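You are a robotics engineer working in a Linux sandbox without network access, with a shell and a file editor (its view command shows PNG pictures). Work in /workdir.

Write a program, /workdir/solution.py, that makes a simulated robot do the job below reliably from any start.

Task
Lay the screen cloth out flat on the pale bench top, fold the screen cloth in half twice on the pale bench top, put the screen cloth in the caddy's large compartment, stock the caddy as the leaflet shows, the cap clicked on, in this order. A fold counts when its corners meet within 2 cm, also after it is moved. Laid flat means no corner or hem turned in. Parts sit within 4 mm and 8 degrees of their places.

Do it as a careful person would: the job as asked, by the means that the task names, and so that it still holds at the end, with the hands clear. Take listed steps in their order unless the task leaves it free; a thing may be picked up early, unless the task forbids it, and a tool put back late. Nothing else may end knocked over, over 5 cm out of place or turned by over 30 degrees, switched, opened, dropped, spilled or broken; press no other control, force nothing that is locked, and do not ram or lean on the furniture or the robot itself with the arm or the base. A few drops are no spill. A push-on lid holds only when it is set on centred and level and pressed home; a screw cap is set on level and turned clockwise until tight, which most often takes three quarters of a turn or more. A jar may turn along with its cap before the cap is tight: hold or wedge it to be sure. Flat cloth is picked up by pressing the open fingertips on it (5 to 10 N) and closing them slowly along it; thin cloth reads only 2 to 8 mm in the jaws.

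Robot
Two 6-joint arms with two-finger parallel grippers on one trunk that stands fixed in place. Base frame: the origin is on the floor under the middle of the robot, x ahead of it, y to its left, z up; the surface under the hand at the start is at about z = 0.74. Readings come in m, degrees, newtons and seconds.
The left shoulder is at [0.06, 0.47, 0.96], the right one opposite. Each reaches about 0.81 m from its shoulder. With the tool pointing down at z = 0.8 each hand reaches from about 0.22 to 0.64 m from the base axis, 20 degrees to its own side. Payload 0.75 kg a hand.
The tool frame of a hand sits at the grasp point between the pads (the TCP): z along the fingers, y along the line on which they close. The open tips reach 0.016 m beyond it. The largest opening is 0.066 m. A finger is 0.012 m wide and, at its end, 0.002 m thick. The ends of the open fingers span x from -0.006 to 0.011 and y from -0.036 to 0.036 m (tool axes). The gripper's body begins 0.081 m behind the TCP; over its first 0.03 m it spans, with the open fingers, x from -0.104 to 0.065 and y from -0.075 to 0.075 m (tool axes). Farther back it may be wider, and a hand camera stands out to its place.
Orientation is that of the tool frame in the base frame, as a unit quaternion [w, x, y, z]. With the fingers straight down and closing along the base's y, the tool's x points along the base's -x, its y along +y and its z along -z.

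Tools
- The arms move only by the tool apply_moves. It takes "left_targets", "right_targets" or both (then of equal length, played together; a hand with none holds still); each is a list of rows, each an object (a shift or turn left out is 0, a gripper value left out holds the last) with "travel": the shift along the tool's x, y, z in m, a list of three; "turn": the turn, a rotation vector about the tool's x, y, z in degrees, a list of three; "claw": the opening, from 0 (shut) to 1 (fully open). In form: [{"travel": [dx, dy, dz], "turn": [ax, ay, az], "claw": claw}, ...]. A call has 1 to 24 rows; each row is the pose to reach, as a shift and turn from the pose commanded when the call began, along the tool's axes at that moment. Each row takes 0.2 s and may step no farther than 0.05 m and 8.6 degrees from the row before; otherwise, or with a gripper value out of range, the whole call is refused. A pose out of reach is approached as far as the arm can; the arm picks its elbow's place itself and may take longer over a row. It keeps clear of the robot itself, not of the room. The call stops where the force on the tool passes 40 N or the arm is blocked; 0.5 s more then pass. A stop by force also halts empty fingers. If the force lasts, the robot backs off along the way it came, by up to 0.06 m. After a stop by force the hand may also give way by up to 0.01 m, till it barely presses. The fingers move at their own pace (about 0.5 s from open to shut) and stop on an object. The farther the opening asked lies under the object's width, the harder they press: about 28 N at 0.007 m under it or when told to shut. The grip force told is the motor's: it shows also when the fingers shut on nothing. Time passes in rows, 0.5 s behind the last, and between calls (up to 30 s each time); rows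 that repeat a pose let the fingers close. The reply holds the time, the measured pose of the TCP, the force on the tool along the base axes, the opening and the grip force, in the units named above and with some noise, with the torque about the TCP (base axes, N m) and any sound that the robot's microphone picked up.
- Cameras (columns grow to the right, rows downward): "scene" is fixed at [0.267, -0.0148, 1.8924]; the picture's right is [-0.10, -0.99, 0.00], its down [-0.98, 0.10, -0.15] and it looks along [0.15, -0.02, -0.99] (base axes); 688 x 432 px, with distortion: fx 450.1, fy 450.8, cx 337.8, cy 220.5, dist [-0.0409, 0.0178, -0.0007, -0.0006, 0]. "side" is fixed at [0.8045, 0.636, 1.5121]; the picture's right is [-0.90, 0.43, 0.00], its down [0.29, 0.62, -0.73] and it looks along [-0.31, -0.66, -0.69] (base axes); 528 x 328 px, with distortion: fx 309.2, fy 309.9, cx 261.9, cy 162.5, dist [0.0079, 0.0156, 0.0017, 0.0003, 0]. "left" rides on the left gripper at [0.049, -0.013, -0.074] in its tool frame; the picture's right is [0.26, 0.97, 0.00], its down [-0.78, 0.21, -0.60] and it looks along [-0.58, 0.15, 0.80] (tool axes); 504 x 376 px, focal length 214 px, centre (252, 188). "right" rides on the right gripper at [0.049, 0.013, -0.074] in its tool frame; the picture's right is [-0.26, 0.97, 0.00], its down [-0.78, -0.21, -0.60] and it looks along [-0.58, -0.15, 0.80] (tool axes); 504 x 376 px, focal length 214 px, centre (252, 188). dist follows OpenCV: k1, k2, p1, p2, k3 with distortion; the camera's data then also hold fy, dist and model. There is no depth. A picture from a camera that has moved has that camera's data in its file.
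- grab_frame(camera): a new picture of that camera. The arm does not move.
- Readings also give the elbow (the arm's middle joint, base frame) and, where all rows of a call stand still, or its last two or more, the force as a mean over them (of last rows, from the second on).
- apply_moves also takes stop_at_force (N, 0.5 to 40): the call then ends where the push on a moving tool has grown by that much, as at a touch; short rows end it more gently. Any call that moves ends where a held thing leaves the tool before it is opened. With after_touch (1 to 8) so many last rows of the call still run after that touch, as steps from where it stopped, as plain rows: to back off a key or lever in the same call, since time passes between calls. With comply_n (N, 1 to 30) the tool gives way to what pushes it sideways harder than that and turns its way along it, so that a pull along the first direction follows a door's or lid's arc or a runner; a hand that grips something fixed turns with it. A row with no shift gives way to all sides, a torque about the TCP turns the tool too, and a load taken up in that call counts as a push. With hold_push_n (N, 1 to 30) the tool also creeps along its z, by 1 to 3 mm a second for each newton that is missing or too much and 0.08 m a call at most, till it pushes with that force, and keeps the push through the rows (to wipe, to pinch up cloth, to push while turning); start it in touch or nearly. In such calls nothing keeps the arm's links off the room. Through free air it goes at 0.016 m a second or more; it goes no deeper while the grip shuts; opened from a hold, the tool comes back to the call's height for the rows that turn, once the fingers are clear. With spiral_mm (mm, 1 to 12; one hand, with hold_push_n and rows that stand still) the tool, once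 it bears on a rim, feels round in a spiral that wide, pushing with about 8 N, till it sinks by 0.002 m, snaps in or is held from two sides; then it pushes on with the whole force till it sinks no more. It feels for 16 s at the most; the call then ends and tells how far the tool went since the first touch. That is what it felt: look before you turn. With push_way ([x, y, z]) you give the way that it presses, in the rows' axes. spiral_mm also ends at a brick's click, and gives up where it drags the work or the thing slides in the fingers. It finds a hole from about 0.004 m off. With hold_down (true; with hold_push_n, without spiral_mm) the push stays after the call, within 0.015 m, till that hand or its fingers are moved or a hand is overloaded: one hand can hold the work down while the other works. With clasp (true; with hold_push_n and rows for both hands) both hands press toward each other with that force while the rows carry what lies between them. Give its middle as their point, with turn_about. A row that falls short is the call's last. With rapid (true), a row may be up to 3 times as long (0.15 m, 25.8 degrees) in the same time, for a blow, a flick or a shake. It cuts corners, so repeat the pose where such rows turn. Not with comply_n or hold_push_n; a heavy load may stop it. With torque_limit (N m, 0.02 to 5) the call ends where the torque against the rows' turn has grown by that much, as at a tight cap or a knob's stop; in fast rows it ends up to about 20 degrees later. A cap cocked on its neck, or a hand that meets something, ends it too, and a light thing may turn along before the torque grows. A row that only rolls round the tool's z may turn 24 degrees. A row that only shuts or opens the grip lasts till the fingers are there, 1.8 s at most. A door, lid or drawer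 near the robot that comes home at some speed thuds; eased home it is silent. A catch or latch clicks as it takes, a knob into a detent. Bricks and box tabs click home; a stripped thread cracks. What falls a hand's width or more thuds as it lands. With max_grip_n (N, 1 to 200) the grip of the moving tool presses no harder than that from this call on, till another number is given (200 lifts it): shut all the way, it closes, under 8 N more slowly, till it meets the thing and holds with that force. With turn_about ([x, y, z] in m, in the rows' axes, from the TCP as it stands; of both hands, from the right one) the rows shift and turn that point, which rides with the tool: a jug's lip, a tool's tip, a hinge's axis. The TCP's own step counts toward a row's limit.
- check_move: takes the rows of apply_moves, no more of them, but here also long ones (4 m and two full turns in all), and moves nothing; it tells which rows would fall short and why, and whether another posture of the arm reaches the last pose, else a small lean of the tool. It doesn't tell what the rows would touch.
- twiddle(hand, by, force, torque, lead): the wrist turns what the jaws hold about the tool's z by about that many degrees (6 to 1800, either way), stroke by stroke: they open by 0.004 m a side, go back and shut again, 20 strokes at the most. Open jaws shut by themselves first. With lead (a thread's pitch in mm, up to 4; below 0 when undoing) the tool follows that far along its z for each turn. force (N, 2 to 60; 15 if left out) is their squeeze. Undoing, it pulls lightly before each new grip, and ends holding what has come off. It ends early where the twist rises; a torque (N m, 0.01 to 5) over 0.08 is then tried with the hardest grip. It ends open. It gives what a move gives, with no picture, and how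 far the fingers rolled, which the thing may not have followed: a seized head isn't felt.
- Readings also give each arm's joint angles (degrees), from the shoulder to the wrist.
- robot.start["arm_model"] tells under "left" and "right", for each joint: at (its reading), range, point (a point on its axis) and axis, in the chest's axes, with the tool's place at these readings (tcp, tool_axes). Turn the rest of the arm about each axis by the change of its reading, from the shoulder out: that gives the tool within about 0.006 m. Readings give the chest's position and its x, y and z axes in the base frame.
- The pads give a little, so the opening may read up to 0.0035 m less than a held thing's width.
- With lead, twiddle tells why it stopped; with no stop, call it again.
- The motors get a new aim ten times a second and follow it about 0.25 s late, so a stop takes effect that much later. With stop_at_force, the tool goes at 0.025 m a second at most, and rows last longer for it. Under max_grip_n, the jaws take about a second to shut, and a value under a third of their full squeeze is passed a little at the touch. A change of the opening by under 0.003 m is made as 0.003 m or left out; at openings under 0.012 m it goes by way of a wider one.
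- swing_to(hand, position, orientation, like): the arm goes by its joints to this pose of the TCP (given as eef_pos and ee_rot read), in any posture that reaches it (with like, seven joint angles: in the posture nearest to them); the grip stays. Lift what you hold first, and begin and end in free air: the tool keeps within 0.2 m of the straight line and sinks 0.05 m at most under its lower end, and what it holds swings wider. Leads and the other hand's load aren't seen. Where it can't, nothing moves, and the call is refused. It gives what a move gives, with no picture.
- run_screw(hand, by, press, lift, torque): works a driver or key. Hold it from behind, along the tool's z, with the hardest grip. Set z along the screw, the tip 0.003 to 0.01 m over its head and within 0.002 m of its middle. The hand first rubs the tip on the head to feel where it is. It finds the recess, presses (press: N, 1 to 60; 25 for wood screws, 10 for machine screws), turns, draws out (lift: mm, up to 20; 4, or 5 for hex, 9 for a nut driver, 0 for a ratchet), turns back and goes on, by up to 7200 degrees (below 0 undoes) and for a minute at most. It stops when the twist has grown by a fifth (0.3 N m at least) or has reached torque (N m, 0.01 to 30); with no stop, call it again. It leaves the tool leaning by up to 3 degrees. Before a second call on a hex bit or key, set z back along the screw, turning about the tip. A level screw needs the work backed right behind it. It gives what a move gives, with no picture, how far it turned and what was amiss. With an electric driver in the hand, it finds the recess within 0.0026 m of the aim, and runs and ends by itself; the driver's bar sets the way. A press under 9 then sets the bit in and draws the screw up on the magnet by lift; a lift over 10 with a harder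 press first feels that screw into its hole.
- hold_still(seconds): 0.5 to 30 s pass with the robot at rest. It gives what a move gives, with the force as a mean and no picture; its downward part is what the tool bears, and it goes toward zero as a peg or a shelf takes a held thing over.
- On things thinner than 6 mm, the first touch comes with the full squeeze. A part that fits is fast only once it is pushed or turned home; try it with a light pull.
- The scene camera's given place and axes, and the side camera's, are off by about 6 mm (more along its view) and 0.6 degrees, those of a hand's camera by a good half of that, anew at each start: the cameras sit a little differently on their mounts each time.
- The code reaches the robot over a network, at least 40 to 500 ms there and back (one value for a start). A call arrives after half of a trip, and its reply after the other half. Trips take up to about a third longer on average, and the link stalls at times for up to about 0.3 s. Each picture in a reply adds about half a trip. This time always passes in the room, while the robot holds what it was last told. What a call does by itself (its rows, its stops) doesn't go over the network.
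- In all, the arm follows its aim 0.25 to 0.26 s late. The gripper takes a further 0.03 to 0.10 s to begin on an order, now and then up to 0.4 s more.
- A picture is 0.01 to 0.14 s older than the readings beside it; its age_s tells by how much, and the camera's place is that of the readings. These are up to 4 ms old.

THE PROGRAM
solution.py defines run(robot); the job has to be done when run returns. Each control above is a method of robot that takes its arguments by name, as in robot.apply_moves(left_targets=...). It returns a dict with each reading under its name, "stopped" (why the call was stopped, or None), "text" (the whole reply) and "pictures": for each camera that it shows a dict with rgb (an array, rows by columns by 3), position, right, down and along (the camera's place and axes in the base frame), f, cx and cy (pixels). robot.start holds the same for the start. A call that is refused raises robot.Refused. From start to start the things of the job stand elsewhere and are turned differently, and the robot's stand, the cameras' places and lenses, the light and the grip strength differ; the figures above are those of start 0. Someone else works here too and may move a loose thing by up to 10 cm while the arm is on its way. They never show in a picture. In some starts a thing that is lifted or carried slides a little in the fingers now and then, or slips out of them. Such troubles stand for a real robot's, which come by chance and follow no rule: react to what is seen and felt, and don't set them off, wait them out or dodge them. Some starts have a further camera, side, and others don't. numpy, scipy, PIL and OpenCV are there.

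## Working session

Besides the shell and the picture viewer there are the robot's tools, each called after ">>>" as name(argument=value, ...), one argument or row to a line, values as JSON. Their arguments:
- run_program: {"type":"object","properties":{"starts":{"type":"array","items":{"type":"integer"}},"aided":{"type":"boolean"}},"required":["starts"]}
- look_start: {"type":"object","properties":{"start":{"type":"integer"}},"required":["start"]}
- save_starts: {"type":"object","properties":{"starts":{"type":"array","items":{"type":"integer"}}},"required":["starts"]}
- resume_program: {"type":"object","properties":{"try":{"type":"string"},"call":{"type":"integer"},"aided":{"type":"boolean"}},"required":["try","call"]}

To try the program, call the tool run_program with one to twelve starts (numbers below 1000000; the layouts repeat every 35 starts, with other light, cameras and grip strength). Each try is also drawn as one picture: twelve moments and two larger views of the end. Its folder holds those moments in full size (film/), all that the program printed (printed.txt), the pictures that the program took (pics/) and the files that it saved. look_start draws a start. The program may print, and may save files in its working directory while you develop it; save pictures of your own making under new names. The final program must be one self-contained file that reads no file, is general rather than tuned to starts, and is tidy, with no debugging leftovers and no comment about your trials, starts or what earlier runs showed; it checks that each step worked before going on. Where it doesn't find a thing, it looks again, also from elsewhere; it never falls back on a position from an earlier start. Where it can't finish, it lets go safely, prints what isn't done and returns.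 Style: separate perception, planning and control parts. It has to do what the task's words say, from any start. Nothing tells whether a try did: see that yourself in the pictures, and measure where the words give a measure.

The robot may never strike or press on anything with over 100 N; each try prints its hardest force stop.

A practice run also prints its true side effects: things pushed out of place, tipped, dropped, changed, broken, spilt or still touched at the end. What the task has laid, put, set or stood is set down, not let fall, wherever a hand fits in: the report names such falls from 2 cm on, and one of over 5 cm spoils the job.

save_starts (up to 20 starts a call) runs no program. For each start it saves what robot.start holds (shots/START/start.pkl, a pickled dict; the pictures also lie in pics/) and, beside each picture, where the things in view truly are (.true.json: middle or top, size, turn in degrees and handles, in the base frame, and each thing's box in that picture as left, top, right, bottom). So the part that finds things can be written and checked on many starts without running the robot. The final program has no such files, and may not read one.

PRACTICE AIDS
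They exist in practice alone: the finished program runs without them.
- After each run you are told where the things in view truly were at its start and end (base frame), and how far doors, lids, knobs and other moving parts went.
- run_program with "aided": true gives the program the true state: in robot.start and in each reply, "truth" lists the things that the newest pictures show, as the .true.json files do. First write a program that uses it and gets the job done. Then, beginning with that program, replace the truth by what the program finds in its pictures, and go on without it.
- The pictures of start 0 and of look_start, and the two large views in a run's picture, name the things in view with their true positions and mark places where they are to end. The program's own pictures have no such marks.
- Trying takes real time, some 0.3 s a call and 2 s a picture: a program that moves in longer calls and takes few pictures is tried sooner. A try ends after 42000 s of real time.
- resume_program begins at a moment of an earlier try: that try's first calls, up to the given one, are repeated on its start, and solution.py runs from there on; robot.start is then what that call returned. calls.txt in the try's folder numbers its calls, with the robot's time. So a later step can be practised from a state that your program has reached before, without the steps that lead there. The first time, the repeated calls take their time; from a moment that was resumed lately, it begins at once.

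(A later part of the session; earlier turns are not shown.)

View /workdir/view/a.png

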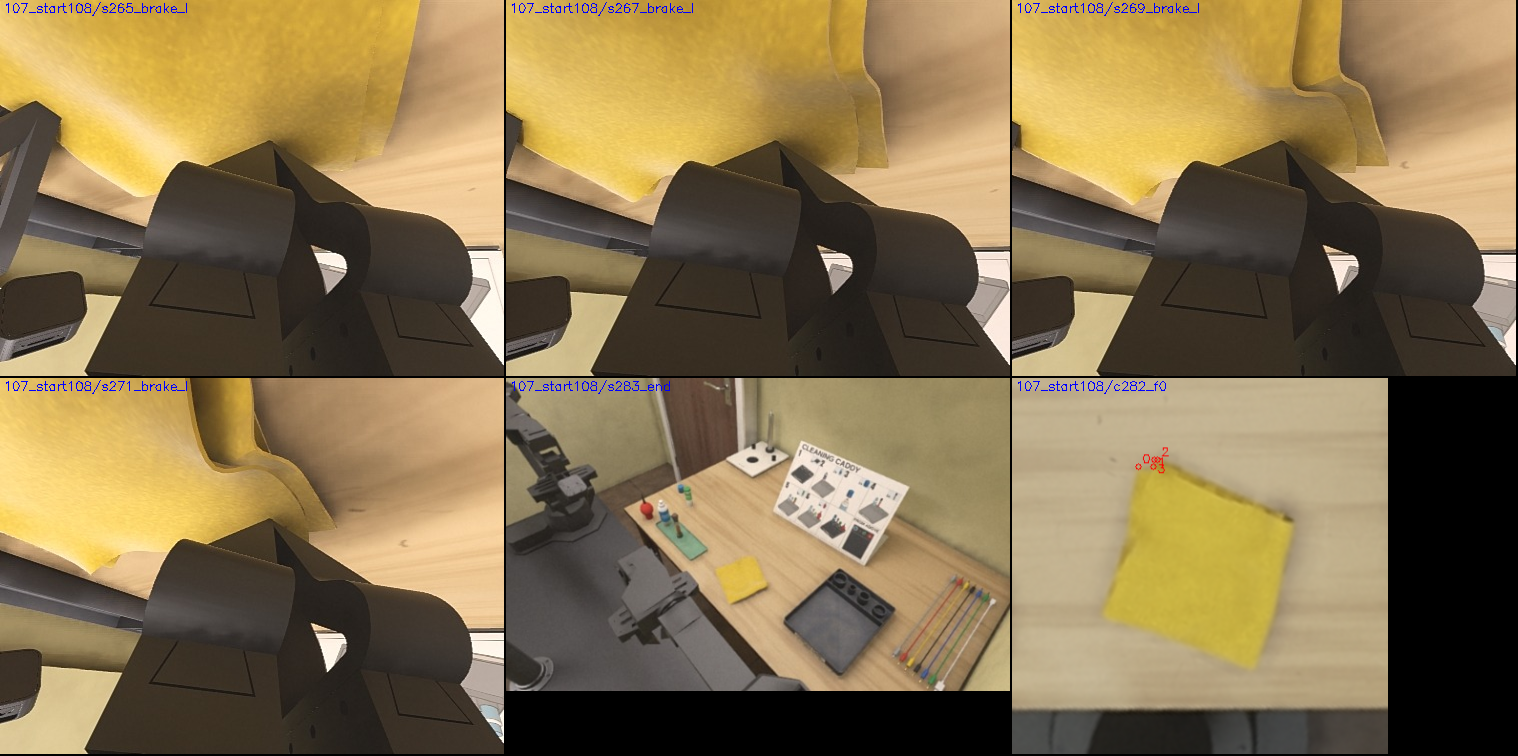

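```bash
cd /workdir/dev; python3 - <<'E'
from ed import *
import re
p='/workdir/src/34_plan_folds.py'; s=open(p).read(); open(p,'w').write(s[:s.index('\n\ndef plan_brake')])
sub('src/34_plan_folds.py',
("""        drawn = [slanted(closing[-1][:2] - out * inward, height, way, roll) for out, height in SETTING_OFF]
        paths = [hand_path(errors, rows) for rows in (closing, [drawn[0], *filled_in([*drawn, *keys])])]
""","""        paths = [hand_path(errors, rows) for rows in (closing, filled_in([closing[-1], slanted(spine, 0.05, way, roll), *keys]))]
"""),("SETTING_OFF = [(0.026, 0.012), (0.04, 0.05)]  # how far the folded cloth is drawn at first, and how high\n",""))
p='/workdir/src/51_cloth_skills.py'; s=open(p).read(); open(p,'w').write(s[:s.index('def draw_braked')]+s[s.index('def stretch('):])
sub('src/51_cloth_skills.py',(" and not holds_cloth(rig.arms[side])))","))"),
('''def holds_cloth(arm):
    return arm.opening < 0.01 and arm.width > CLOTH_HELD


''',''),("if holds_cloth(rig.arms[side])]","if rig.arms[side].opening < 0.01 and rig.arms[side].width > CLOTH_HELD]"),
("""def lift_off(rig, sides, height=0.035, opening=None):
    rig.glide({side: rig.arms[side].goal.shifted(UP * (height + rig.arms[side].held_up)) for side in sides}, 0.1,
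              opening and {side: opening for side in sides})
""","""def lift_off(rig, sides, height=0.035):
    rig.glide({side: rig.arms[side].goal.shifted(UP * (height + rig.arms[side].held_up)) for side in sides}, 0.1)
"""))
sub('src/64_fold_jobs.py',("stations, braked=False)","stations)"),(", braked=True)",")"),
("""    if braked and (press := plan_brake(rig.errors["left"], bench, closing[-1])):
        draw_braked(rig, press, path[0])
""",""),
("""        corner = bench.cloth.corner_towards(direction(bench.caddy.yaw + 45))[0]
        if not lies_folded(bench.cloth, 2) or peek(rig, bench, corner)[0] < FOLDED_RISE + 0.001 * strokes:
            return
        if strokes == 2 or not stroke_corner(rig, bench, corner):
""","""        if not corners_meet(bench, 0.001) or peek(rig, bench, open_corner(bench))[0] < FOLDED_RISE + 0.001 * strokes:
            return
        if strokes == 2 or not stroke_corner(rig, bench, open_corner(bench)):
"""),
("""def lies_in_caddy(bench, leeway=0.0):
    return lies_folded(bench.cloth, 2, leeway) and""","""def corners_meet(bench, leeway=0.0):
    return lies_folded(bench.cloth, 2, bench.fold_leeway + leeway)


def lies_in_caddy(bench, leeway=0.0):
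    return lies_folded(bench.cloth, 2, FOLD_LEEWAY + leeway) and"""),
("lambda bench: lies_folded(bench.cloth, 2, leeway=0.008)","partial(corners_meet, leeway=0.006)"),
("lambda bench: lies_folded(bench.cloth, 2) and lies_clear(bench)","lambda bench: corners_meet(bench) and lies_clear(bench)"),
("def fold_once(rig, bench):","FOLD_LEEWAY = 0.0045              # with more than this in its outline, a fold's corners are likely over 2 cm apart\n\n\ndef fold_once(rig, bench):"))
p='/workdir/src/64_fold_jobs.py'; s=open(p).read(); open(p,'w').write(s[:s.index('def put_cloth_away')]+'''def do_step(rig, bench, index):
    """Do a step on the cloth; give whether it worked. After a mishap it is tried again if the cloth still lies as before."""
    _, step, shows = CLOTH_STEPS[index]
    for _ in range(4):
        try:
            step(rig, bench)
            look_at_cloth(rig, bench)
            log('STEP', CLOTH_STEPS[index][0], shows(bench), mm(bench.cloth.box()), 'lee', lee(bench.cloth))  #D
            return shows(bench)
        except Mishap as mishap:
            log('MISHAP', CLOTH_STEPS[index][0], mishap)  #D
            recover(rig, bench)
            if index and not CLOTH_STEPS[index - 1][2](bench):
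                break
    return False


def put_cloth_away(rig, bench, done):
    """Go through the steps on the cloth, noting them in a list. If one fails, the work on the cloth begins anew.
    Only a fold that is surely good is kept at first; after many failures, also one that is likely to be."""
    look_at_cloth(rig, bench)
    for failures in range(24):
        bench.fold_leeway = FOLD_LEEWAY * np.clip((failures - 4) / 8, 0, 1)
        while do_step(rig, bench, len(done)):
            done.append(CLOTH_STEPS[len(done)][0])
            stage_hook(rig, bench, len(done))  #D
            if len(done) == len(CLOTH_STEPS):
                return
        done.clear()
    raise Trouble("the folds do not come out right")
''')
sub('src/22_cloth_view.py',("most = (0.009, 0.013)[folds - 1] + leeway","most = 0.009 + leeway"),
("""    return (-0.014 - leeway < sides.min() and sides.max() < most and -0.004 - leeway < diagonal < most - 0.0005
            and cloth.depth(corners).min() > -most - 0.0025 and abs(cloth.share * 2 ** folds - 1) < 0.075 + 8 * leeway)
""","""    return (-0.014 - leeway < sides.min() and sides.max() < most and -0.004 - leeway < diagonal < most - 0.0005
            and cloth.depth(corners).min() > -most - 0.0025 and abs(cloth.share * 2 ** folds - 1) < 0.076 / folds + 8 * leeway)
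"""),("most = 0.009 + leeway","most = (0.009, 0.0085)[folds - 1] + leeway"))
sub('src/63_cloth_jobs.py',("""            put_down_anyhow(rig, bench)
            look_at_cloth(rig, bench)
    if not lies_flat(bench.cloth, CURL):
        raise Trouble("the cloth could not be laid out flat")
""","""            recover(rig, bench)
    raise Trouble("the work on the cloth takes too long")
"""),("def lay_flat(rig, bench, attempts=45):","def lay_flat(rig, bench):"),("    for _ in range(attempts):\n","    while rig.reply[\"t\"] < PATIENCE:\n"),
("""@dataclass
class Progress:""","""def recover(rig, bench):
    put_down_anyhow(rig, bench)
    look_at_cloth(rig, bench)


@dataclass
class Progress:"""),
("# how far a corner may stand above the bench\n","# how far a corner may stand above the bench\nPATIENCE = 13000                              # seconds after which the cloth is not spread out again\n"))
E
cat ../src/24_bench.py ../src/62_part_jobs.py; cat sum6.py
```

```text
# ======================================================================================
# Perception: the caddy's sockets, and what is known of the bench
# ======================================================================================

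BENCH_WIDTH, WIDTH_IN_USE = 1.24, 1.06      # leads lie along the right end
LINING = 0.004                    # the floors of the tray and the caddy lie this high above the bench
TRAY = Solid(np.zeros(2), BENCH_Z + 0.018, half=(0.04, 0.125))
CADDY = Solid(np.zeros(2), BENCH_Z + 0.036, half=(0.14, 0.106))
COMPARTMENT = Solid(np.array([-0.036, 0.0]), BENCH_Z + LINING, half=(0.1, 0.101))
SOCKETS = {     # from left to right as the leaflet has them: place in the caddy, height and middle radius of the rim
    BOTTLE: ((0.103, 0.0762), 0.0357, 0.021), BRUSH: ((0.103, 0.0282), 0.0357, 0.0103),
    TUBE: ((0.103, -0.0148), 0.0357, 0.0155), BULB: ((0.103, -0.072), 0.0252, 0.0175)}
TRUNK = [Solid(np.zeros(2), 0.843, half=(0.16, 0.284)), Solid(np.zeros(2), 0.808, half=(0.189, 0.5)),
         *(Solid(SHOULDER[side][:2], 0.885, 0.121) for side in SIDES)]      # what the arms keep clear of by themselves
COLLAR = 0.103                    # the height on the bottle of the collar over which the cap goes
CAP_SEAT = 0.0925                 # the height on the bottle of the cap's lower edge when it is on


def rim_points(caddy, part, wider=0.0):
    place, height, radius = SOCKETS[part]
    circle = np.array([direction(angle) for angle in range(0, 360, 8)])
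    return at_height(caddy.place(place) + (radius + wider) * circle, BENCH_Z + height + caddy.top - CADDY.top)


def rim_in_view(view, caddy, part):
    """Which points of a socket's rim the picture shows."""
    pixels = view.project(rim_points(caddy, part))
    return view.inside(pixels, 3) & (sample(view.hidden, pixels) == 0)


def fit_sockets(view, caddy, part, empty):
    """The caddy moved to where the empty sockets' rims shine, one of them best; and how clearly that one shows.
    Where several rims are in view, their spacing also tells how far below the camera they are."""
    shade, middle = np.log(blur(view.rgb.mean(2), 0.6) + 4), rim_points(caddy, part).mean(0)
    slope = (middle - view.pose.place)[:2] / (middle - view.pose.place)[2]

    def moved(x, y, rise=0.0, turn=0.0):
        place = middle[:2] + [x, y] + rise * slope + rot_z(turn)[:2, :2] @ (caddy.middle - middle[:2])
        return replace(caddy, middle=place, top=caddy.top + rise, yaw=caddy.yaw + turn)

    def shine(box, which):
        hole, inner, outer, beside = (sample(shade, view.project(rim_points(box, which, wider)))
                                      for wider in (-0.0022, -0.0008, 0.0008, 0.0022))
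        steps = (inner - hole).clip(-0.1, 0.3) + (outer - beside).clip(-0.1, 0.3)
        return (steps * rim_in_view(view, box, which)).mean()

    all_shine = lambda x: sum(shine(moved(*x), which) for which in [part, *empty])
    fit = max(itertools.product(np.arange(-0.015, 0.0151, 0.0015), repeat=2), key=all_shine)
    fit = climb(lambda x: shine(moved(*x), part), fit, [0.001, 0.001])
    if sum(rim_in_view(view, moved(*fit), which).mean() > 0.6 for which in empty) > 1:
        rises = np.arange(-0.006, 0.0061, 0.002) + CADDY.top - caddy.top
        fit = climb(all_shine, max(([*fit, rise, turn] for rise in rises for turn in (-1, 0, 1)), key=all_shine), [0.0005, 0.0005, 0.001, 0.5])
    return moved(*fit), shine(moved(*fit), part)


class Bench:
    """What is known of the bench top and the things on it."""

    def __init__(self, scene):
        self.corner = find_bench_corner(scene)
        self.scene = self.tray = self.caddy = self.cloth = None
        self.fold_faces = None                              # the direction from the cloth's middle to its last fold
        self.berth = 0.045                                  # how far the parts are kept from the cloth
        self.loose, self.seated = {}, []
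        self.failed = {part: [] for part in PARTS}          # the ways to handle each part that have not worked
        self.update(scene)

    def place(self, back, right):
        """The point so far behind the bench's front edge and so far from its left edge."""
        return self.corner + [back, -right]

    def floor_at(self, places):
        """The height on which a part would rest; 0 off the part of the bench that is in use."""
        places = np.asarray(places)[..., :2]
        in_use = (abs(places - self.place(0.23, WIDTH_IN_USE / 2)) < [0.23, WIDTH_IN_USE / 2]).all(-1)
        lined = sum(box.beside(places) < 0 for box in (self.tray, self.caddy) if box)
        return in_use * (BENCH_Z + LINING * lined)

    def compartment(self):
        return replace(COMPARTMENT, middle=self.caddy.place(COMPARTMENT.middle), yaw=self.caddy.yaw)

    def seat(self, part):
        """The part in its place in the caddy."""
        foot = at_height(self.caddy.place(SOCKETS[BOTTLE if part is CAP else part][0]), BENCH_Z + LINING + self.caddy.top - CADDY.top)
        return Sighting(part, foot + (part is CAP) * CAP_SEAT * UP, UP)

    def without_seated(self, view, but=None):
        for part in self.seated:
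            view = view if part is but else hide(view, self.seat(part), margin=4)
        return view

    def in_seat(self, view, part):
        """The part, if a picture from close by shows it in its place."""
        seat = self.seat(part)
        seen = fit_seated(self.without_seated(view, but=part) if part is not CAP else view, seat, CADDY.top)
        log('in_seat', part.name, mm(seen.middle - seat.middle), 'tilt %.1f score %.2f' % (seen.tilt, seen.score), true_part(RIG[0], part))  #D
        shot(view, 'seat', seen.pieces())  #D
        return seen if seen.score > 0.42 and length(seen.middle - seat.middle) < 0.007 and seen.tilt < 7 else None

    def work_area(self, margin=0.0):
        """The part of the bench that the work on the cloth needs."""
        return Solid(self.place(0.25, 0.68), 0, margin, (0.3, 0.34))

    def in_the_way(self):
        """The loose parts that stand in the work area or by the cloth."""
        near_cloth = lambda sighting: self.cloth is not None and self.cloth.depth(sighting.balls()).max() > -self.berth
        return [part for part, sighting in self.loose.items() if (part is not BRUSH or not self.tray.beside(sighting.foot) < 0)
                and (self.work_area().beside(sighting.middle) < 0 or near_cloth(sighting))]

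    def note_caddy(self, caddy):
        self.caddy = replace(caddy, yaw=wrap(caddy.yaw, 180))

    def update_boxes(self, view, only_missing=False):
        """Look for the caddy and the tray. The slim brush is too faint from afar, but its ring is on the tray."""
        tray, caddy = find_box(view, TRAY, "tray", self.floor_at), find_box(view, CADDY, "grey", self.floor_at)
        is_news = lambda seen, known: seen and (not known or not only_missing and length(seen.middle - known.middle) > 0.012)
        if is_news(caddy, self.caddy):
            self.note_caddy(caddy)
        if is_news(tray, self.tray):
            if not self.tray or BRUSH in self.loose and length(self.loose[BRUSH].foot[:2] - self.tray.middle) < 0.02:
                self.loose[BRUSH] = resting(BRUSH, tray.middle, BENCH_Z + LINING)
            self.tray = tray

    def update(self, scene):
        """Take in a picture of the scene camera."""
        self.update_boxes(scene)
        self.scene, self.cloth = scene, see_cloth(scene, self.floor_at)
        wanted = [part for part in PARTS if part is not BRUSH and part not in self.seated]
        self.loose.update(find_parts(self.without_seated(scene), self.floor_at, wanted, self.loose, least=0.2))

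    def update_from_hand(self, view, part):
        """Look for a part in a picture of a hand's camera."""
        wanted = [other for other in ([BOTTLE] if part is CAP else []) + [part] if other not in self.seated]
        found = find_parts(self.without_seated(view), self.floor_at, wanted, self.loose, least=0.33)
        for q, f in found.items(): log('hand sees', q.name, mm(f.foot), 'tilt %.0f col %.2f crisp %.2f' % (f.tilt, f.score, crispness(view, f, 2)), true_part(RIG[0], q))  #D
        self.loose.update(found)
        return found.get(part)

    def fixtures(self):
        """The robot's trunk, the leaflet that leans away at the back, the wall on the right, and the leads."""
        back = [Solid(self.place(depth + 0.3, BENCH_WIDTH / 2), BENCH_Z + top, half=(0.3, BENCH_WIDTH / 2))
                for depth, top in ((0.475, 0.07), (0.51, 0.15), (0.55, 0.3))]
        return TRUNK + back + [Solid(self.place(0.3, BENCH_WIDTH + 0.3), 2.0, half=(1.0, 0.3)),
                               Solid(self.place(0.45, 1.15), BENCH_Z + 0.012, half=(0.21, 0.07))]

    def caddy_solids(self):
        caddy = self.caddy
        return caddy.hollow(BENCH_Z + LINING) + [Solid(caddy.place((0.0655, 0)), caddy.top, 0.0015, (0, caddy.half[1]), caddy.yaw)] + [
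            Solid(caddy.place(place), BENCH_Z + height, radius + 0.001) for place, height, radius in SOCKETS.values()]

    def standing(self, without=()):
        sightings = [sighting for sighting in (*self.loose.values(), *map(self.seat, self.seated)) if sighting.part not in without]
        return [solid for sighting in sightings for solid in sighting.solids()]

    def solids(self, without=()):
        return self.fixtures() + self.tray.hollow(BENCH_Z + LINING) + self.caddy_solids() + self.standing(without)


# ======================================================================================
# The job: clearing room and stocking the caddy
# ======================================================================================

STOCKING_ORDER = (BOTTLE, CAP, BRUSH, TUBE, BULB)
SEARCH_POSES = [("left", 5, 0.33), ("left", 5, 0.5), ("left", 35, 0.5), ("left", 45, 0.34),
                ("right", 55, 0.4), ("right", 35, 0.5), ("right", 5, 0.42), ("right", -15, 0.3)]


def survey(rig, bench):
    """Look at the whole bench with the arms out of the way."""
    rig.stow(*SIDES)
    bench.update(rig.look("scene", 2))


def hand_views(rig, z=0.97):
    """Pictures of the bench from the hands' cameras, one at a time."""
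    for side, azimuth, reach in SEARCH_POSES:
        rig.fetch(side, polar_pose(side, azimuth, reach, z), FULL_OPENING)
        yield rig.look(side)


def find_bench(rig, scene):
    """The bench with the caddy and the tray on it; what the scene camera does not show, the hands' cameras look for."""
    bench, views = Bench(scene), hand_views(rig, 1.05)
    while not (bench.caddy and bench.tray):
        view = next(views, None)
        if view is None:
            raise Trouble("the caddy and the tray cannot both be found")
        bench.update_boxes(view, only_missing=True)
        survey(rig, bench)
    return bench


def search(rig, bench, part):
    """If it is not known where a part is, look for it from above and then with the hands' cameras."""
    if part not in bench.loose:
        survey(rig, bench)
    return part in bench.loose or any(bench.update_from_hand(view, part) for view in hand_views(rig))


def locate(rig, bench, part):
    if not search(rig, bench, part):
        raise Trouble(f"the {part.name} cannot be found")
    return bench.loose[part]


def handle(rig, bench, part, plan, finish):
    """Take a part and finish with it as told. After a mishap, stand it somewhere if it is still held."""
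    handler = Handler(rig, bench, part, plan)
    try:
        handler.take()
        finish(handler)
        return True
    except Mishap as mishap:
        log('MISHAP', mishap)  #D
        bench.failed[part].append(plan)
        rescue(handler)
        return False


def rescue(handler):
    """Stand a held part on a free spot close by; failing that, lower it where it is."""
    errors, part = handler.arm.errors, handler.part
    try:
        if handler.held and handler.view:
            here = handler.held.carried(handler.grip, handler.arm.goal).foot
            handler.go_to(handler.arm.goal.shifted(UP * max(OVER_CADDY_Z - here[2], 0.035 * (part is CAP))))
            for spot in free_spots(handler.bench, part, [], lambda spots: length(spots - here[:2])):
                for _, yaw in grasps(errors, spot, handler.plan.lean, narrow_opening(part), handler.bench.solids()):
                    handler.plan = replace(handler.plan, put_yaw=yaw)
                    if can_turn(errors, handler.arm.goal, handler.pose_for(at_height(spot.foot, CARRY_Z))):
                        return handler.set_down(spot.foot)
    except Mishap as mishap:
        log('MISHAP in rescue', mishap)  #D
    try:
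        if handler.held:
            handler.lower(handler.arm.pose.tip[2] - BENCH_Z)
    except Mishap:
        pass
    handler.let_go()


def shift_part(rig, bench, part, keep_out, cost):
    """Bring a part to the cheapest free spot that a hand can reach; False if there is no way."""
    plan = plan_shift(rig.errors, bench, locate(rig, bench, part), keep_out, cost)
    if plan:
        handle(rig, bench, part, plan, Handler.stand_up if plan.goal.standing else Handler.lay_down)
    return plan is not None


def make_way(rig, bench, part, keep_out):
    """Move the nearest neighbour of a part that no hand can get at."""
    here = bench.loose[part].middle[:2]
    apart = {other: length(sighting.middle[:2] - here) for other, sighting in bench.loose.items() if other is not part}
    return any(shift_part(rig, bench, other, keep_out + [Solid(here, 0, radius=0.17)], lambda spots: length(spots - here))
               for other in sorted(apart, key=lambda other: (other is BRUSH, apart[other])) if apart[other] < 0.16)


def clear_room(rig, bench):
    """Stand the parts aside that are in the way of the work on the cloth. One that the cloth covers has to wait."""
    left_out, patience = [], {part: len(plans) + 2 for part, plans in bench.failed.items()}
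    for _ in range(12):
        survey(rig, bench)
        in_way = [part for part in bench.in_the_way() if part not in left_out and len(bench.failed[part]) < patience[part]]
        if not in_way:
            break
        part = max(in_way, key=lambda part: bench.loose[part].middle[1])
        here, keep_out = bench.loose[part].middle[:2], [bench.work_area(0.09)]
        no_nearer = [Solid(here - [0, 1], 0, half=(1, 1.05))]
        if not (shift_part(rig, bench, part, keep_out, lambda spots: length(spots - here) - spots[:, 1])
                or shift_part(rig, bench, part, no_nearer, lambda spots: length(spots - SHOULDER["left"][:2]))):
            left_out.append(part)


def stock_part(rig, bench, part):
    """Put one part in its place, by way of the middle of the bench if the right hand cannot reach it."""
    relay = lambda spots: length(spots - [bench.corner[0] + 0.14, -0.06])
    for _ in range(12):
        survey(rig, bench)
        sighting, rig.heard = locate(rig, bench, part), ""
        plan = sighting.standing and plan_transfer(rig.errors["right"], bench, sighting, [bench.seat(part)], bench.failed[part])
        if plan and plan.cost < 8:
            if handle(rig, bench, part, plan, Handler.put_on_bottle if part is CAP else Handler.seat):
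                seen = bench.in_seat(rig.look("right"), part)
                if seen:
                    if part is CAP:
                        click_cap(rig, seen)
                    return bench.seated.append(part)
        elif not shift_part(rig, bench, part, [], relay) and not make_way(rig, bench, part, []):
            raise Trouble(f"no hand can get at the {part.name}")
    raise Trouble(f"the {part.name} could not be put in its place")


def click_cap(rig, cap):
    if "snap" not in rig.heard and not any(press_cap(rig, cap.at(CAP.height)) for _ in range(3)):
        raise Trouble("the cap does not click on")


def still_seated(rig, bench, part):
    """Look at a part in the caddy from above, from up to three sides."""
    place = bench.seat(part).foot[:2]
    for turn in (0, -35, 35):
        yaw = heading(place - SHOULDER["right"][:2]) + turn
        pose = reaching(rig.arms["right"].errors, at_height(place - 0.01 * direction(yaw), SAFE_Z), yaw)
        if pose:
            rig.fetch("right", pose, FULL_OPENING)
            if bench.in_seat(rig.look("right"), part):
                return True
    return False


def stock_caddy(rig, bench):
    """Put all the parts in their places, then see that they are all still there."""
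    for _ in range(3):
        for part in STOCKING_ORDER:
            if part not in bench.seated:
                stock_part(rig, bench, part)
                log('STOCKED', part.name)  #D
        for part in STOCKING_ORDER[::-1]:
            under_cap = part is BOTTLE and CAP in bench.seated
            if not under_cap and not still_seated(rig, bench, part):
                bench.seated.remove(part)
        if len(bench.seated) == len(STOCKING_ORDER):
            return
    raise Trouble("the parts do not stay in their places")
# whole history: sum6.py RUN [v]
import sys,glob,re
V=len(sys.argv)>2
for d in sorted(glob.glob('/workdir/runs/%s_start*'%sys.argv[1]),key=lambda s:int(s.split('start')[1])):
    out=[]; act=''; gap=[]
    if V and d.split('start')[1] not in sys.argv[2:] and sys.argv[2]!='v': continue
    for l in open(d+'/log.txt'):
        if re.match(r'\S*(Error|Trouble|Mishap)',l): out.append(l.strip()[:70])
        m=re.match(r'\[(\d+) t(\d+)\] (.*)',l)
        if not m: continue
        r=m[3]
        if r.startswith('DID'):
            w=r.split(); act+={'shallow':'S','deep':'D','strip':'1:','pull':'p','slide':'sl'}.get(w[1],w[1])+(w[2][0] if w[1] in('shallow','deep') else '')
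        elif k:=re.match('MISHAP (fold it in half again|fold it in half|put it in the caddy|make its corners) (.*)',r):
            if 'does not lie' not in k[2]: out.append('X%s(%s)'%({21:'F2',15:'F1',19:'C',16:'E'}[len(k[1])],k[2][-28:]))
        elif r.startswith('MISHAP'): act+='X'
        elif (k:=re.match(r'f(\d+) area ([\d.]+) .*miss \[(.*)\] *(FLAT)?',r)):
            a=float(k[2])
            if V: out.append('%s%s%.0f%s%s'%('#%s:'%k[1] if int(k[1])%10==0 else '',act,100*a,'/%.0f'%max(map(float,k[3].split(','))) if a>0.9 else '','F' if k[4] else ''))
            act=''
        elif k:=re.match(r'RISE (\S+) true (\[.*?\]|None)',r):
            if float(r.split()[-1])<0.5: out.append('%sr%s(%s)'%(act,k[1].split('.')[0],'%.0f'%max(eval(k[2])) if eval(k[2]) else ''))
        elif r.startswith('LAYERS'): gap.append(re.search(r'max (\d+)',r)[1])
        elif k:=re.match(r'f\d+ corners .* gaps \[(.*)\] open',r): g=sorted(map(int,k[1].split(',')))
        elif k:=re.match('STEP (.*) (True|False)',r):
            n={'lay':'FLAT','put':'C','mak':'E'}.get(k[1][:3],'F2' if 'again' in k[1] else 'F1')
            out.append('%s@%s'%(n,m[2]) if n=='FLAT' else '%s%s%s'%(n,'+' if k[2]=='True' else '-',g[1] if n=='F1' else '>'.join(gap))); gap=[]
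        elif r.startswith(('AGAIN','ALL STOCKED','END')): out.append(r[:60]+'@'+m[2])
    print(d.split('start')[1],'|',' '.join(out))
```

```bash
cd /workdir; cat src/24_bench.py; wc -l src/*.py
```

```text
# ======================================================================================
# Perception: the caddy's sockets, and what is known of the bench
# ======================================================================================

BENCH_WIDTH, WIDTH_IN_USE = 1.24, 1.06      # leads lie along the right end
LINING = 0.004                    # the floors of the tray and the caddy lie this high above the bench
TRAY = Solid(np.zeros(2), BENCH_Z + 0.018, half=(0.04, 0.125))
CADDY = Solid(np.zeros(2), BENCH_Z + 0.036, half=(0.14, 0.106))
COMPARTMENT = Solid(np.array([-0.036, 0.0]), BENCH_Z + LINING, half=(0.1, 0.101))
SOCKETS = {     # from left to right as the leaflet has them: place in the caddy, height and middle radius of the rim
    BOTTLE: ((0.103, 0.0762), 0.0357, 0.021), BRUSH: ((0.103, 0.0282), 0.0357, 0.0103),
    TUBE: ((0.103, -0.0148), 0.0357, 0.0155), BULB: ((0.103, -0.072), 0.0252, 0.0175)}
TRUNK = [Solid(np.zeros(2), 0.843, half=(0.16, 0.284)), Solid(np.zeros(2), 0.808, half=(0.189, 0.5)),
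         *(Solid(SHOULDER[side][:2], 0.885, 0.121) for side in SIDES)]      # what the arms keep clear of by themselves
COLLAR = 0.103                    # the height on the bottle of the collar over which the cap goes
CAP_SEAT = 0.0925                 # the height on the bottle of the cap's lower edge when it is on


def rim_points(caddy, part, wider=0.0):
    place, height, radius = SOCKETS[part]
    circle = np.array([direction(angle) for angle in range(0, 360, 8)])
    return at_height(caddy.place(place) + (radius + wider) * circle, BENCH_Z + height + caddy.top - CADDY.top)


def rim_in_view(view, caddy, part):
    """Which points of a socket's rim the picture shows."""
    pixels = view.project(rim_points(caddy, part))
    return view.inside(pixels, 3) & (sample(view.hidden, pixels) == 0)


def fit_sockets(view, caddy, part, empty):
    """The caddy moved to where the empty sockets' rims shine, one of them best; and how clearly that one shows.
    Where several rims are in view, their spacing also tells how far below the camera they are."""
    shade, middle = np.log(blur(view.rgb.mean(2), 0.6) + 4), rim_points(caddy, part).mean(0)
    slope = (middle - view.pose.place)[:2] / (middle - view.pose.place)[2]

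    def moved(x, y, rise=0.0, turn=0.0):
        place = middle[:2] + [x, y] + rise * slope + rot_z(turn)[:2, :2] @ (caddy.middle - middle[:2])
        return replace(caddy, middle=place, top=caddy.top + rise, yaw=caddy.yaw + turn)

    def shine(box, which):
        hole, inner, outer, beside = (sample(shade, view.project(rim_points(box, which, wider)))
                                      for wider in (-0.0022, -0.0008, 0.0008, 0.0022))
        steps = (inner - hole).clip(-0.1, 0.3) + (outer - beside).clip(-0.1, 0.3)
        return (steps * rim_in_view(view, box, which)).mean()

    all_shine = lambda x: sum(shine(moved(*x), which) for which in [part, *empty])
    fit = max(itertools.product(np.arange(-0.015, 0.0151, 0.0015), repeat=2), key=all_shine)
    fit = climb(lambda x: shine(moved(*x), part), fit, [0.001, 0.001])
    if sum(rim_in_view(view, moved(*fit), which).mean() > 0.6 for which in empty) > 1:
        rises = np.arange(-0.006, 0.0061, 0.002) + CADDY.top - caddy.top
        fit = climb(all_shine, max(([*fit, rise, turn] for rise in rises for turn in (-1, 0, 1)), key=all_shine), [0.0005, 0.0005, 0.001, 0.5])
    return moved(*fit), shine(moved(*fit), part)


class Bench:
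    """What is known of the bench top and the things on it."""

    def __init__(self, scene):
        self.corner = find_bench_corner(scene)
        self.scene = self.tray = self.caddy = self.cloth = None
        self.fold_faces = None                              # the direction from the cloth's middle to its last fold
        self.berth = 0.045                                  # how far the parts are kept from the cloth
        self.loose, self.seated = {}, []
        self.failed = {part: [] for part in PARTS}          # the ways to handle each part that have not worked
        self.update(scene)

    def place(self, back, right):
        """The point so far behind the bench's front edge and so far from its left edge."""
        return self.corner + [back, -right]

    def floor_at(self, places):
        """The height on which a part would rest; 0 off the part of the bench that is in use."""
        places = np.asarray(places)[..., :2]
        in_use = (abs(places - self.place(0.23, WIDTH_IN_USE / 2)) < [0.23, WIDTH_IN_USE / 2]).all(-1)
        lined = sum(box.beside(places) < 0 for box in (self.tray, self.caddy) if box)
        return in_use * (BENCH_Z + LINING * lined)

    def compartment(self):
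        return replace(COMPARTMENT, middle=self.caddy.place(COMPARTMENT.middle), yaw=self.caddy.yaw)

    def seat(self, part):
        """The part in its place in the caddy."""
        foot = at_height(self.caddy.place(SOCKETS[BOTTLE if part is CAP else part][0]), BENCH_Z + LINING + self.caddy.top - CADDY.top)
        return Sighting(part, foot + (part is CAP) * CAP_SEAT * UP, UP)

    def without_seated(self, view, but=None):
        for part in self.seated:
            view = view if part is but else hide(view, self.seat(part), margin=4)
        return view

    def in_seat(self, view, part):
        """The part, if a picture from close by shows it in its place."""
        seat = self.seat(part)
        seen = fit_seated(self.without_seated(view, but=part) if part is not CAP else view, seat, CADDY.top)
        log('in_seat', part.name, mm(seen.middle - seat.middle), 'tilt %.1f score %.2f' % (seen.tilt, seen.score), true_part(RIG[0], part))  #D
        shot(view, 'seat', seen.pieces())  #D
        return seen if seen.score > 0.42 and length(seen.middle - seat.middle) < 0.007 and seen.tilt < 7 else None

    def work_area(self, margin=0.0):
        """The part of the bench that the work on the cloth needs."""
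        return Solid(self.place(0.25, 0.68), 0, margin, (0.3, 0.34))

    def in_the_way(self):
        """The loose parts that stand in the work area or by the cloth."""
        near_cloth = lambda sighting: self.cloth is not None and self.cloth.depth(sighting.balls()).max() > -self.berth
        return [part for part, sighting in self.loose.items() if (part is not BRUSH or not self.tray.beside(sighting.foot) < 0)
                and (self.work_area().beside(sighting.middle) < 0 or near_cloth(sighting))]

    def note_caddy(self, caddy):
        self.caddy = replace(caddy, yaw=wrap(caddy.yaw, 180))

    def update_boxes(self, view, only_missing=False):
        """Look for the caddy and the tray. The slim brush is too faint from afar, but its ring is on the tray."""
        tray, caddy = find_box(view, TRAY, "tray", self.floor_at), find_box(view, CADDY, "grey", self.floor_at)
        is_news = lambda seen, known: seen and (not known or not only_missing and length(seen.middle - known.middle) > 0.012)
        if is_news(caddy, self.caddy):
            self.note_caddy(caddy)
        if is_news(tray, self.tray):
            if not self.tray or BRUSH in self.loose and length(self.loose[BRUSH].foot[:2] - self.tray.middle) < 0.02:
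                self.loose[BRUSH] = resting(BRUSH, tray.middle, BENCH_Z + LINING)
            self.tray = tray

    def update(self, scene):
        """Take in a picture of the scene camera."""
        self.update_boxes(scene)
        self.scene, self.cloth = scene, see_cloth(scene, self.floor_at)
        wanted = [part for part in PARTS if part is not BRUSH and part not in self.seated]
        self.loose.update(find_parts(self.without_seated(scene), self.floor_at, wanted, self.loose, least=0.2))

    def update_from_hand(self, view, part):
        """Look for a part in a picture of a hand's camera."""
        wanted = [other for other in ([BOTTLE] if part is CAP else []) + [part] if other not in self.seated]
        found = find_parts(self.without_seated(view), self.floor_at, wanted, self.loose, least=0.33)
        for q, f in found.items(): log('hand sees', q.name, mm(f.foot), 'tilt %.0f col %.2f crisp %.2f' % (f.tilt, f.score, crispness(view, f, 2)), true_part(RIG[0], q))  #D
        self.loose.update(found)
        return found.get(part)

    def fixtures(self):
        """The robot's trunk, the leaflet that leans away at the back, the wall on the right, and the leads."""
        back = [Solid(self.place(depth + 0.3, BENCH_WIDTH / 2), BENCH_Z + top, half=(0.3, BENCH_WIDTH / 2))
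                for depth, top in ((0.475, 0.07), (0.51, 0.15), (0.55, 0.3))]
        return TRUNK + back + [Solid(self.place(0.3, BENCH_WIDTH + 0.3), 2.0, half=(1.0, 0.3)),
                               Solid(self.place(0.45, 1.15), BENCH_Z + 0.012, half=(0.21, 0.07))]

    def caddy_solids(self):
        caddy = self.caddy
        return caddy.hollow(BENCH_Z + LINING) + [Solid(caddy.place((0.0655, 0)), caddy.top, 0.0015, (0, caddy.half[1]), caddy.yaw)] + [
            Solid(caddy.place(place), BENCH_Z + height, radius + 0.001) for place, height, radius in SOCKETS.values()]

    def standing(self, without=()):
        sightings = [sighting for sighting in (*self.loose.values(), *map(self.seat, self.seated)) if sighting.part not in without]
        return [solid for sighting in sightings for solid in sighting.solids()]

    def solids(self, without=()):
        return self.fixtures() + self.tray.hollow(BENCH_Z + LINING) + self.caddy_solids() + self.standing(without)
    28 src/00_head.py
   289 src/10_geometry.py
    76 src/20_percept_base.py
   200 src/21_calibration.py
   199 src/22_cloth_view.py
   339 src/23_things_view.py
   158 src/24_bench.py
    84 src/30_plan_base.py
   211 src/31_plan_hands.py
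   209 src/32_plan_parts.py
   273 src/33_plan_cloth.py
   145 src/34_plan_folds.py
   273 src/50_control.py
   169 src/51_cloth_skills.py
   221 src/52_part_skills.py
    35 src/60_setup.py
   168 src/62_part_jobs.py
   221 src/63_cloth_jobs.py
    98 src/64_fold_jobs.py
    42 src/70_run.py
  3438 total
```

```bash
cd /workdir; cat src/70_run.py; cat dev/t12.py; cat dev/dbg.py
```

```text
# ======================================================================================
# The job: from start to end
# ======================================================================================

def still_to_do(bench, done):
    """What is not done, in words."""
    return ([name for name, _, _ in CLOTH_STEPS if name not in done]
            + [f"put the {part.name} in its place" for part in STOCKING_ORDER if not bench or part not in bench.seated])


def wind_down(rig, bench):
    """Set down whatever is still held and take the hands away."""
    try:
        if bench:
            put_down_anyhow(rig, bench)
        rig.stow(*SIDES)
    except Trouble as trouble:
        print(f"The hands could not be taken away: {trouble}.")


def run(robot):
    rig, bench, done = Rig(robot), None, []
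    rig = begin(robot)  #D
    try:
        bench = find_bench(rig, get_ready(rig))
        checkpoint(rig, 'ready')  #D
        for part in PARTS:
            search(rig, bench, part)
        put_cloth_away(rig, bench, done)
        stock_caddy(rig, bench)
        look_at_cloth(rig, bench)
        if not lies_in_caddy(bench, leeway=0.003):
            done.pop()
    except Trouble as trouble:
        log('TROUBLE', traceback.format_exc())  #D
        print(f"Stopped: {trouble}.")
        wind_down(rig, bench)
    left = still_to_do(bench, done)
    log('END', left, 'real %.0f' % (time.time() - T0))  #D
    print(f"Not done: {'; '.join(left)}." if left else "The job is done.")
class Enough(Exception): pass
FILM+=['ridge']; CAP_T=2300
ORDER=[None]
def f1(rig,bench):
    grips=needed(plan_first_fold(rig.errors,bench))[0]; key,tw=bar_between(grips); F=tc()
    r=np.argsort(F[:,:2]@direction(key[3])); f=lambda i:F[i,:2]@direction(key[3]+90); o=sorted(r[:2],key=f)+sorted(r[2:],key=f)   # Lb Lt Rb Rt
    ORDER[0]=[o[3],o[2],o[0],o[1]]; log('FLATZ',mm(F[ORDER[0],2]-BENCH_Z),'bar',round(key[3])); fold_once(rig,bench)
def mid_hook(bench): layers(bench,ORDER[0]); LAST[0]=bench.cloth
def q(k):
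    def g(bench):
        if LAST[0] is not bench.cloth: layers(bench,ORDER[0])
        LAST[0]=bench.cloth; return OLD[k][2](bench)
    return g
OLD=list(CLOTH_STEPS); LAST=[None]
for k in (1,2,3,4): CLOTH_STEPS[k]=(OLD[k][0],f1 if k==1 else OLD[k][1],q(k))
_spread=spread_once
def spread_once(rig,*a):
    if rig.reply['t']>CAP_T: raise Enough()
    return _spread(rig,*a)
_handle=handle
def handle(rig,*a):
    if rig.reply['t']>CAP_T+400: raise Enough()
    return _handle(rig,*a)
def run(robot):
    rig=begin(robot)
    try:
        bench=find_bench(rig,get_ready(rig)); checkpoint(rig,'ready')
        for part in PARTS: search(rig,bench,part)
        put_cloth_away(rig,bench,[])
        if rig.reply['t']<1200: log('AGAIN'); put_cloth_away(rig,bench,[])
        stock_caddy(rig,bench); log('ALL STOCKED'); look_at_cloth(rig,bench); layers(bench,ORDER[0])
    except Exception: log(traceback.format_exc())
    log('real',time.time()-T0)
import pickle, time, os, traceback
from PIL import Image
np.set_printoptions(precision=4, suppress=True, linewidth=250)
T0=time.time(); NP=[0]; RIG=[None]; TRUTH={}
def mm(a): return np.round(1000*np.asarray(a,float),1).tolist()
def log(*a):
    r=RIG[0]
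    with open('log.txt','a') as f: print('[%d t%.0f]'%(r.robot.n,r.reply['t']) if r else '',*a,file=f)
def thing(rig,name): return TRUTH.get(name)
def true_part(rig,part):
    t=TRUTH.get(part.name)
    return 'TRUE(%s foot %.1f tilt %s%s)'%(mm(t['centre'][:2]),1000*t['foot_top_z'][0],t['tilt'],'' if t['n']==rig.robot.n else ' old') if t else 'TRUE?'
def shot(view,tag,pieces=(),k=1):
    im=np.ascontiguousarray(np.clip(view.rgb,0,255).astype(np.uint8))
    for P,c in pieces: cv2.polylines(im,[cv2.convexHull((view.project(P).clip(-2000,2000)*16).astype(np.int32))],True,(255,0,255),1,cv2.LINE_AA,4)
    Image.fromarray(im).save('s%03d_%s.jpg'%(RIG[0].robot.n,tag),quality=92)
def pack(v): return dict(rgb=np.clip(v.rgb+0.5,0,255).astype(np.uint8),place=v.pose.place,axes=v.pose.axes,focal=v.focal,centre=v.centre,dist=v.distortion,hidden=v.hidden)
def state(rig):
    return dict(scene=(rig.scene_pose.place,rig.scene_pose.axes),arms={s:dict(e=a.errors.values,cmd=(a.command.place,a.command.axes),aim=a.aim,way=a.way,trim=a.trim,opening=a.opening) for s,a in rig.arms.items()})
def load_state(rig,name):
    d=pickle.load(open(name,'rb')); rig.scene_pose=Pose(*d['scene'])
    for s,a in rig.arms.items():
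        v=d['arms'][s]; a.errors.values=v['e']; a.command=Pose(*v['cmd']); a.aim=v['aim']; a.way=v['way']; a.trim=v['trim']; a.opening=v['opening']; a.in_step=True
    rig.robot.n=d['n']; return d
class Counted:
    def __init__(s,robot,base=0): s._r=robot; s.n=base; s.start=robot.start; s.Refused=robot.Refused; s.note(robot.start)
    def note(s,r):
        for t in r.get('truth') or []: TRUTH[t['name']]={**t,'n':s.n}
    def __getattr__(s,k):
        f=getattr(s._r,k)
        def g(**kw):
            r=f(**kw); s.n+=1; s.note(r); L=r['text'].split('\n'); i=[j for j,l in enumerate(L) if l.startswith('chest axes')]
            note=[l for l in L[i[0]+1:] if not l.startswith('stops so far')] if i else []
            if note or r.get('stopped'): log('NOTE',k,' | '.join(note)[:400],'STOPPED',r.get('stopped'),{a:b for a,b in r.items() if 'sound' in a or 'hear' in a})
            return r
        return g
def begin(robot,path=None):
    rig=RIG[0]=Rig(Counted(robot))
    if path: rig.extra=load_state(rig,'/workdir/runs/'+path)
    return rig
def checkpoint(rig,name,**extra):
    rig.take(rig.robot.hold_still(seconds=0.5))
    pickle.dump({**state(rig),'n':rig.robot.n,**extra},open(name+'.pkl','wb')); log('CHECKPOINT',name,'real %.0f'%(time.time()-T0))
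def top_view(view,marks=(),lo=(0.2,-0.6),hi=(0.75,0.5),cell=0.0015,outline=None):
    g=Grid(np.array(lo),np.array(hi),cell); im=np.clip(cv2.remap(view.rgb.astype(np.float32),g.pixels(view),None,cv2.INTER_CUBIC),0,255).astype(np.uint8)
    if outline is not None: cv2.polylines(im,[(g.index(outline.points)[:,::-1]*16).astype(np.int32)],True,(0,0,255),1,cv2.LINE_AA,4)
    for k,m in enumerate(marks):
        p=tuple(int(v) for v in g.index(np.array(m))[::-1]); cv2.circle(im,p,3,(255,0,0),1); cv2.putText(im,str(k),(p[0]+4,p[1]-4),0,.4,(255,0,0),1)
    return im
def top(rig,tag,view=None,extra=(),**kw):
    view=view or rig.look('scene'); c=TRUTH.get('screen cloth') or {}
    Image.fromarray(top_view(view,list(c.get('own_corners',[]))+list(extra),**kw)).save('s%03d_%s_top.jpg'%(rig.robot.n,tag),quality=92)
    return view
def keep(view,tag,h=None):
    rig=RIG[0]; d=dict(view=pack(view),truth={k:v for k,v in TRUTH.items()},n=rig.robot.n)
    if h is not None:
        hand=h.arm.pose; g=h.held.carried(h.grip,hand)
        d.update(part=h.part.name,side=h.side,hand=(hand.place,hand.axes),guess=(g.foot,g.axis),width=h.arm.width,seated=[p.name for p in h.bench.seated],caddy=(h.bench.caddy.middle,h.bench.caddy.yaw))
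    pickle.dump(d,open('k%03d_%s.pkl'%(rig.robot.n,tag),'wb'))
def tc():
    t=TRUTH.get('screen cloth'); return np.array(t['own_corners'])
def clog(tag):
    t=TRUTH.get('screen cloth')
    if t: C=tc(); log(tag,'corners',np.round(C*1000).astype(int).tolist(),'gaps',np.round(1000*length(C[:,None]-C[None])[np.triu_indices(4,1)]).astype(int).tolist(),'open',t['lies_open'],'top',t['top_z'],'' if t['n']==RIG[0].robot.n else 'old')
def csnap(scene,bench,tag,extra=()):
    rig=RIG[0]; o=bench.cloth; clog(tag)
    if o is None: return
    l,b=o.sides(); log(tag,'area %.3f'%(o.area/CLOTH_SIDE**2),'sides',mm(l),'bulge',mm(b),'miss',mm(-o.depth(o.full_corners())),'FLAT' if lies_flat(o) else '')
    top(rig,tag,scene,lo=bench.place(-0.02,1.04),hi=bench.place(0.46,0.08),cell=0.0016)
    pickle.dump(dict(view=pack(scene),outline=o.points,truth=dict(TRUTH),held=np.array(extra),corner=bench.corner,tray=(bench.tray.middle,bench.tray.yaw),caddy=(bench.caddy.middle,bench.caddy.yaw)),open('c%03d_%s.pkl'%(rig.robot.n,tag),'wb'))
FILM=[]
def film(rig,tag,cams):
    if tag in FILM:
        for c in cams:
            try: shot(rig.look(c),tag+'_'+c[0])
            except rig.robot.Refused: pass
        clog(tag)
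def rejoin(robot,path,n):
    rig=begin(robot,path); rig.robot.n=n
    for s in SIDES: rig.arms[s].lost_command(); rig.arms[s].opening=rig.arms[s].width; rig.resume(s)
    return rig
SNAPS=itertools.count()
def stage_hook(rig,bench,k): checkpoint(rig,'st%d_%d'%(k,rig.robot.n+1),faces=bench.fold_faces)
def layers(bench,order):
    C=tc()*1000; m,inw=bench.cloth.side_facing(bench.fold_faces); m=m*1000; rt=np.array([inw[1],-inw[0]])
    log('LAYERS u',np.round((C[order,:2]-m)@inw).astype(int),'v',np.round((C[order,:2]-m)@rt).astype(int),'z',np.round(C[order,2]-740).astype(int),'max %.0f'%length(C[:,None]-C[None]).max(),'top',TRUTH['screen cloth']['top_z'],'share %.2f'%(4*bench.cloth.share),mm(bench.cloth.box()))
def layer_order():
    C=tc(); r=np.argsort(C[:,1]); R=sorted(r[:2],key=lambda i:C[i,2]); L=sorted(r[2:],key=lambda i:C[i,2]); return [R[1],R[0],L[0],L[1]]
def mid_hook(bench): pass
USE_TRUTH=[False]
def rise_hook(rig,bench,view,corner,yaw,seen):
    shot(view,'peek'); z=None; i=None
    if 'screen cloth' in TRUTH:
        C=tc(); m=length(C[:,:2]-corner)<0.06; z=C[m,2]-BENCH_Z; i=(corner-C[m,:2])@direction(yaw)
    log('RISE',mm(seen[0]),'true',None if z is None else mm(z),'pointed',seen[1],'in',None if i is None else mm(i),'lack',mm(-bench.cloth.depth(corner)[0]),'yaw %.0f share %.2f'%(yaw,bench.cloth.share))
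    pickle.dump(dict(view=pack(view),truth=dict(TRUTH),outline=bench.cloth.points,corner=corner,out=direction(yaw),scene=rig.scene_pose.place,sview=pack(bench.scene)),open('p%03d.pkl'%rig.robot.n,'wb'))

def lee(o): return round(1000*next((l for l in np.arange(-0.009,0.03,0.0005) if lies_folded(o,2,l)),0.099),1)
```

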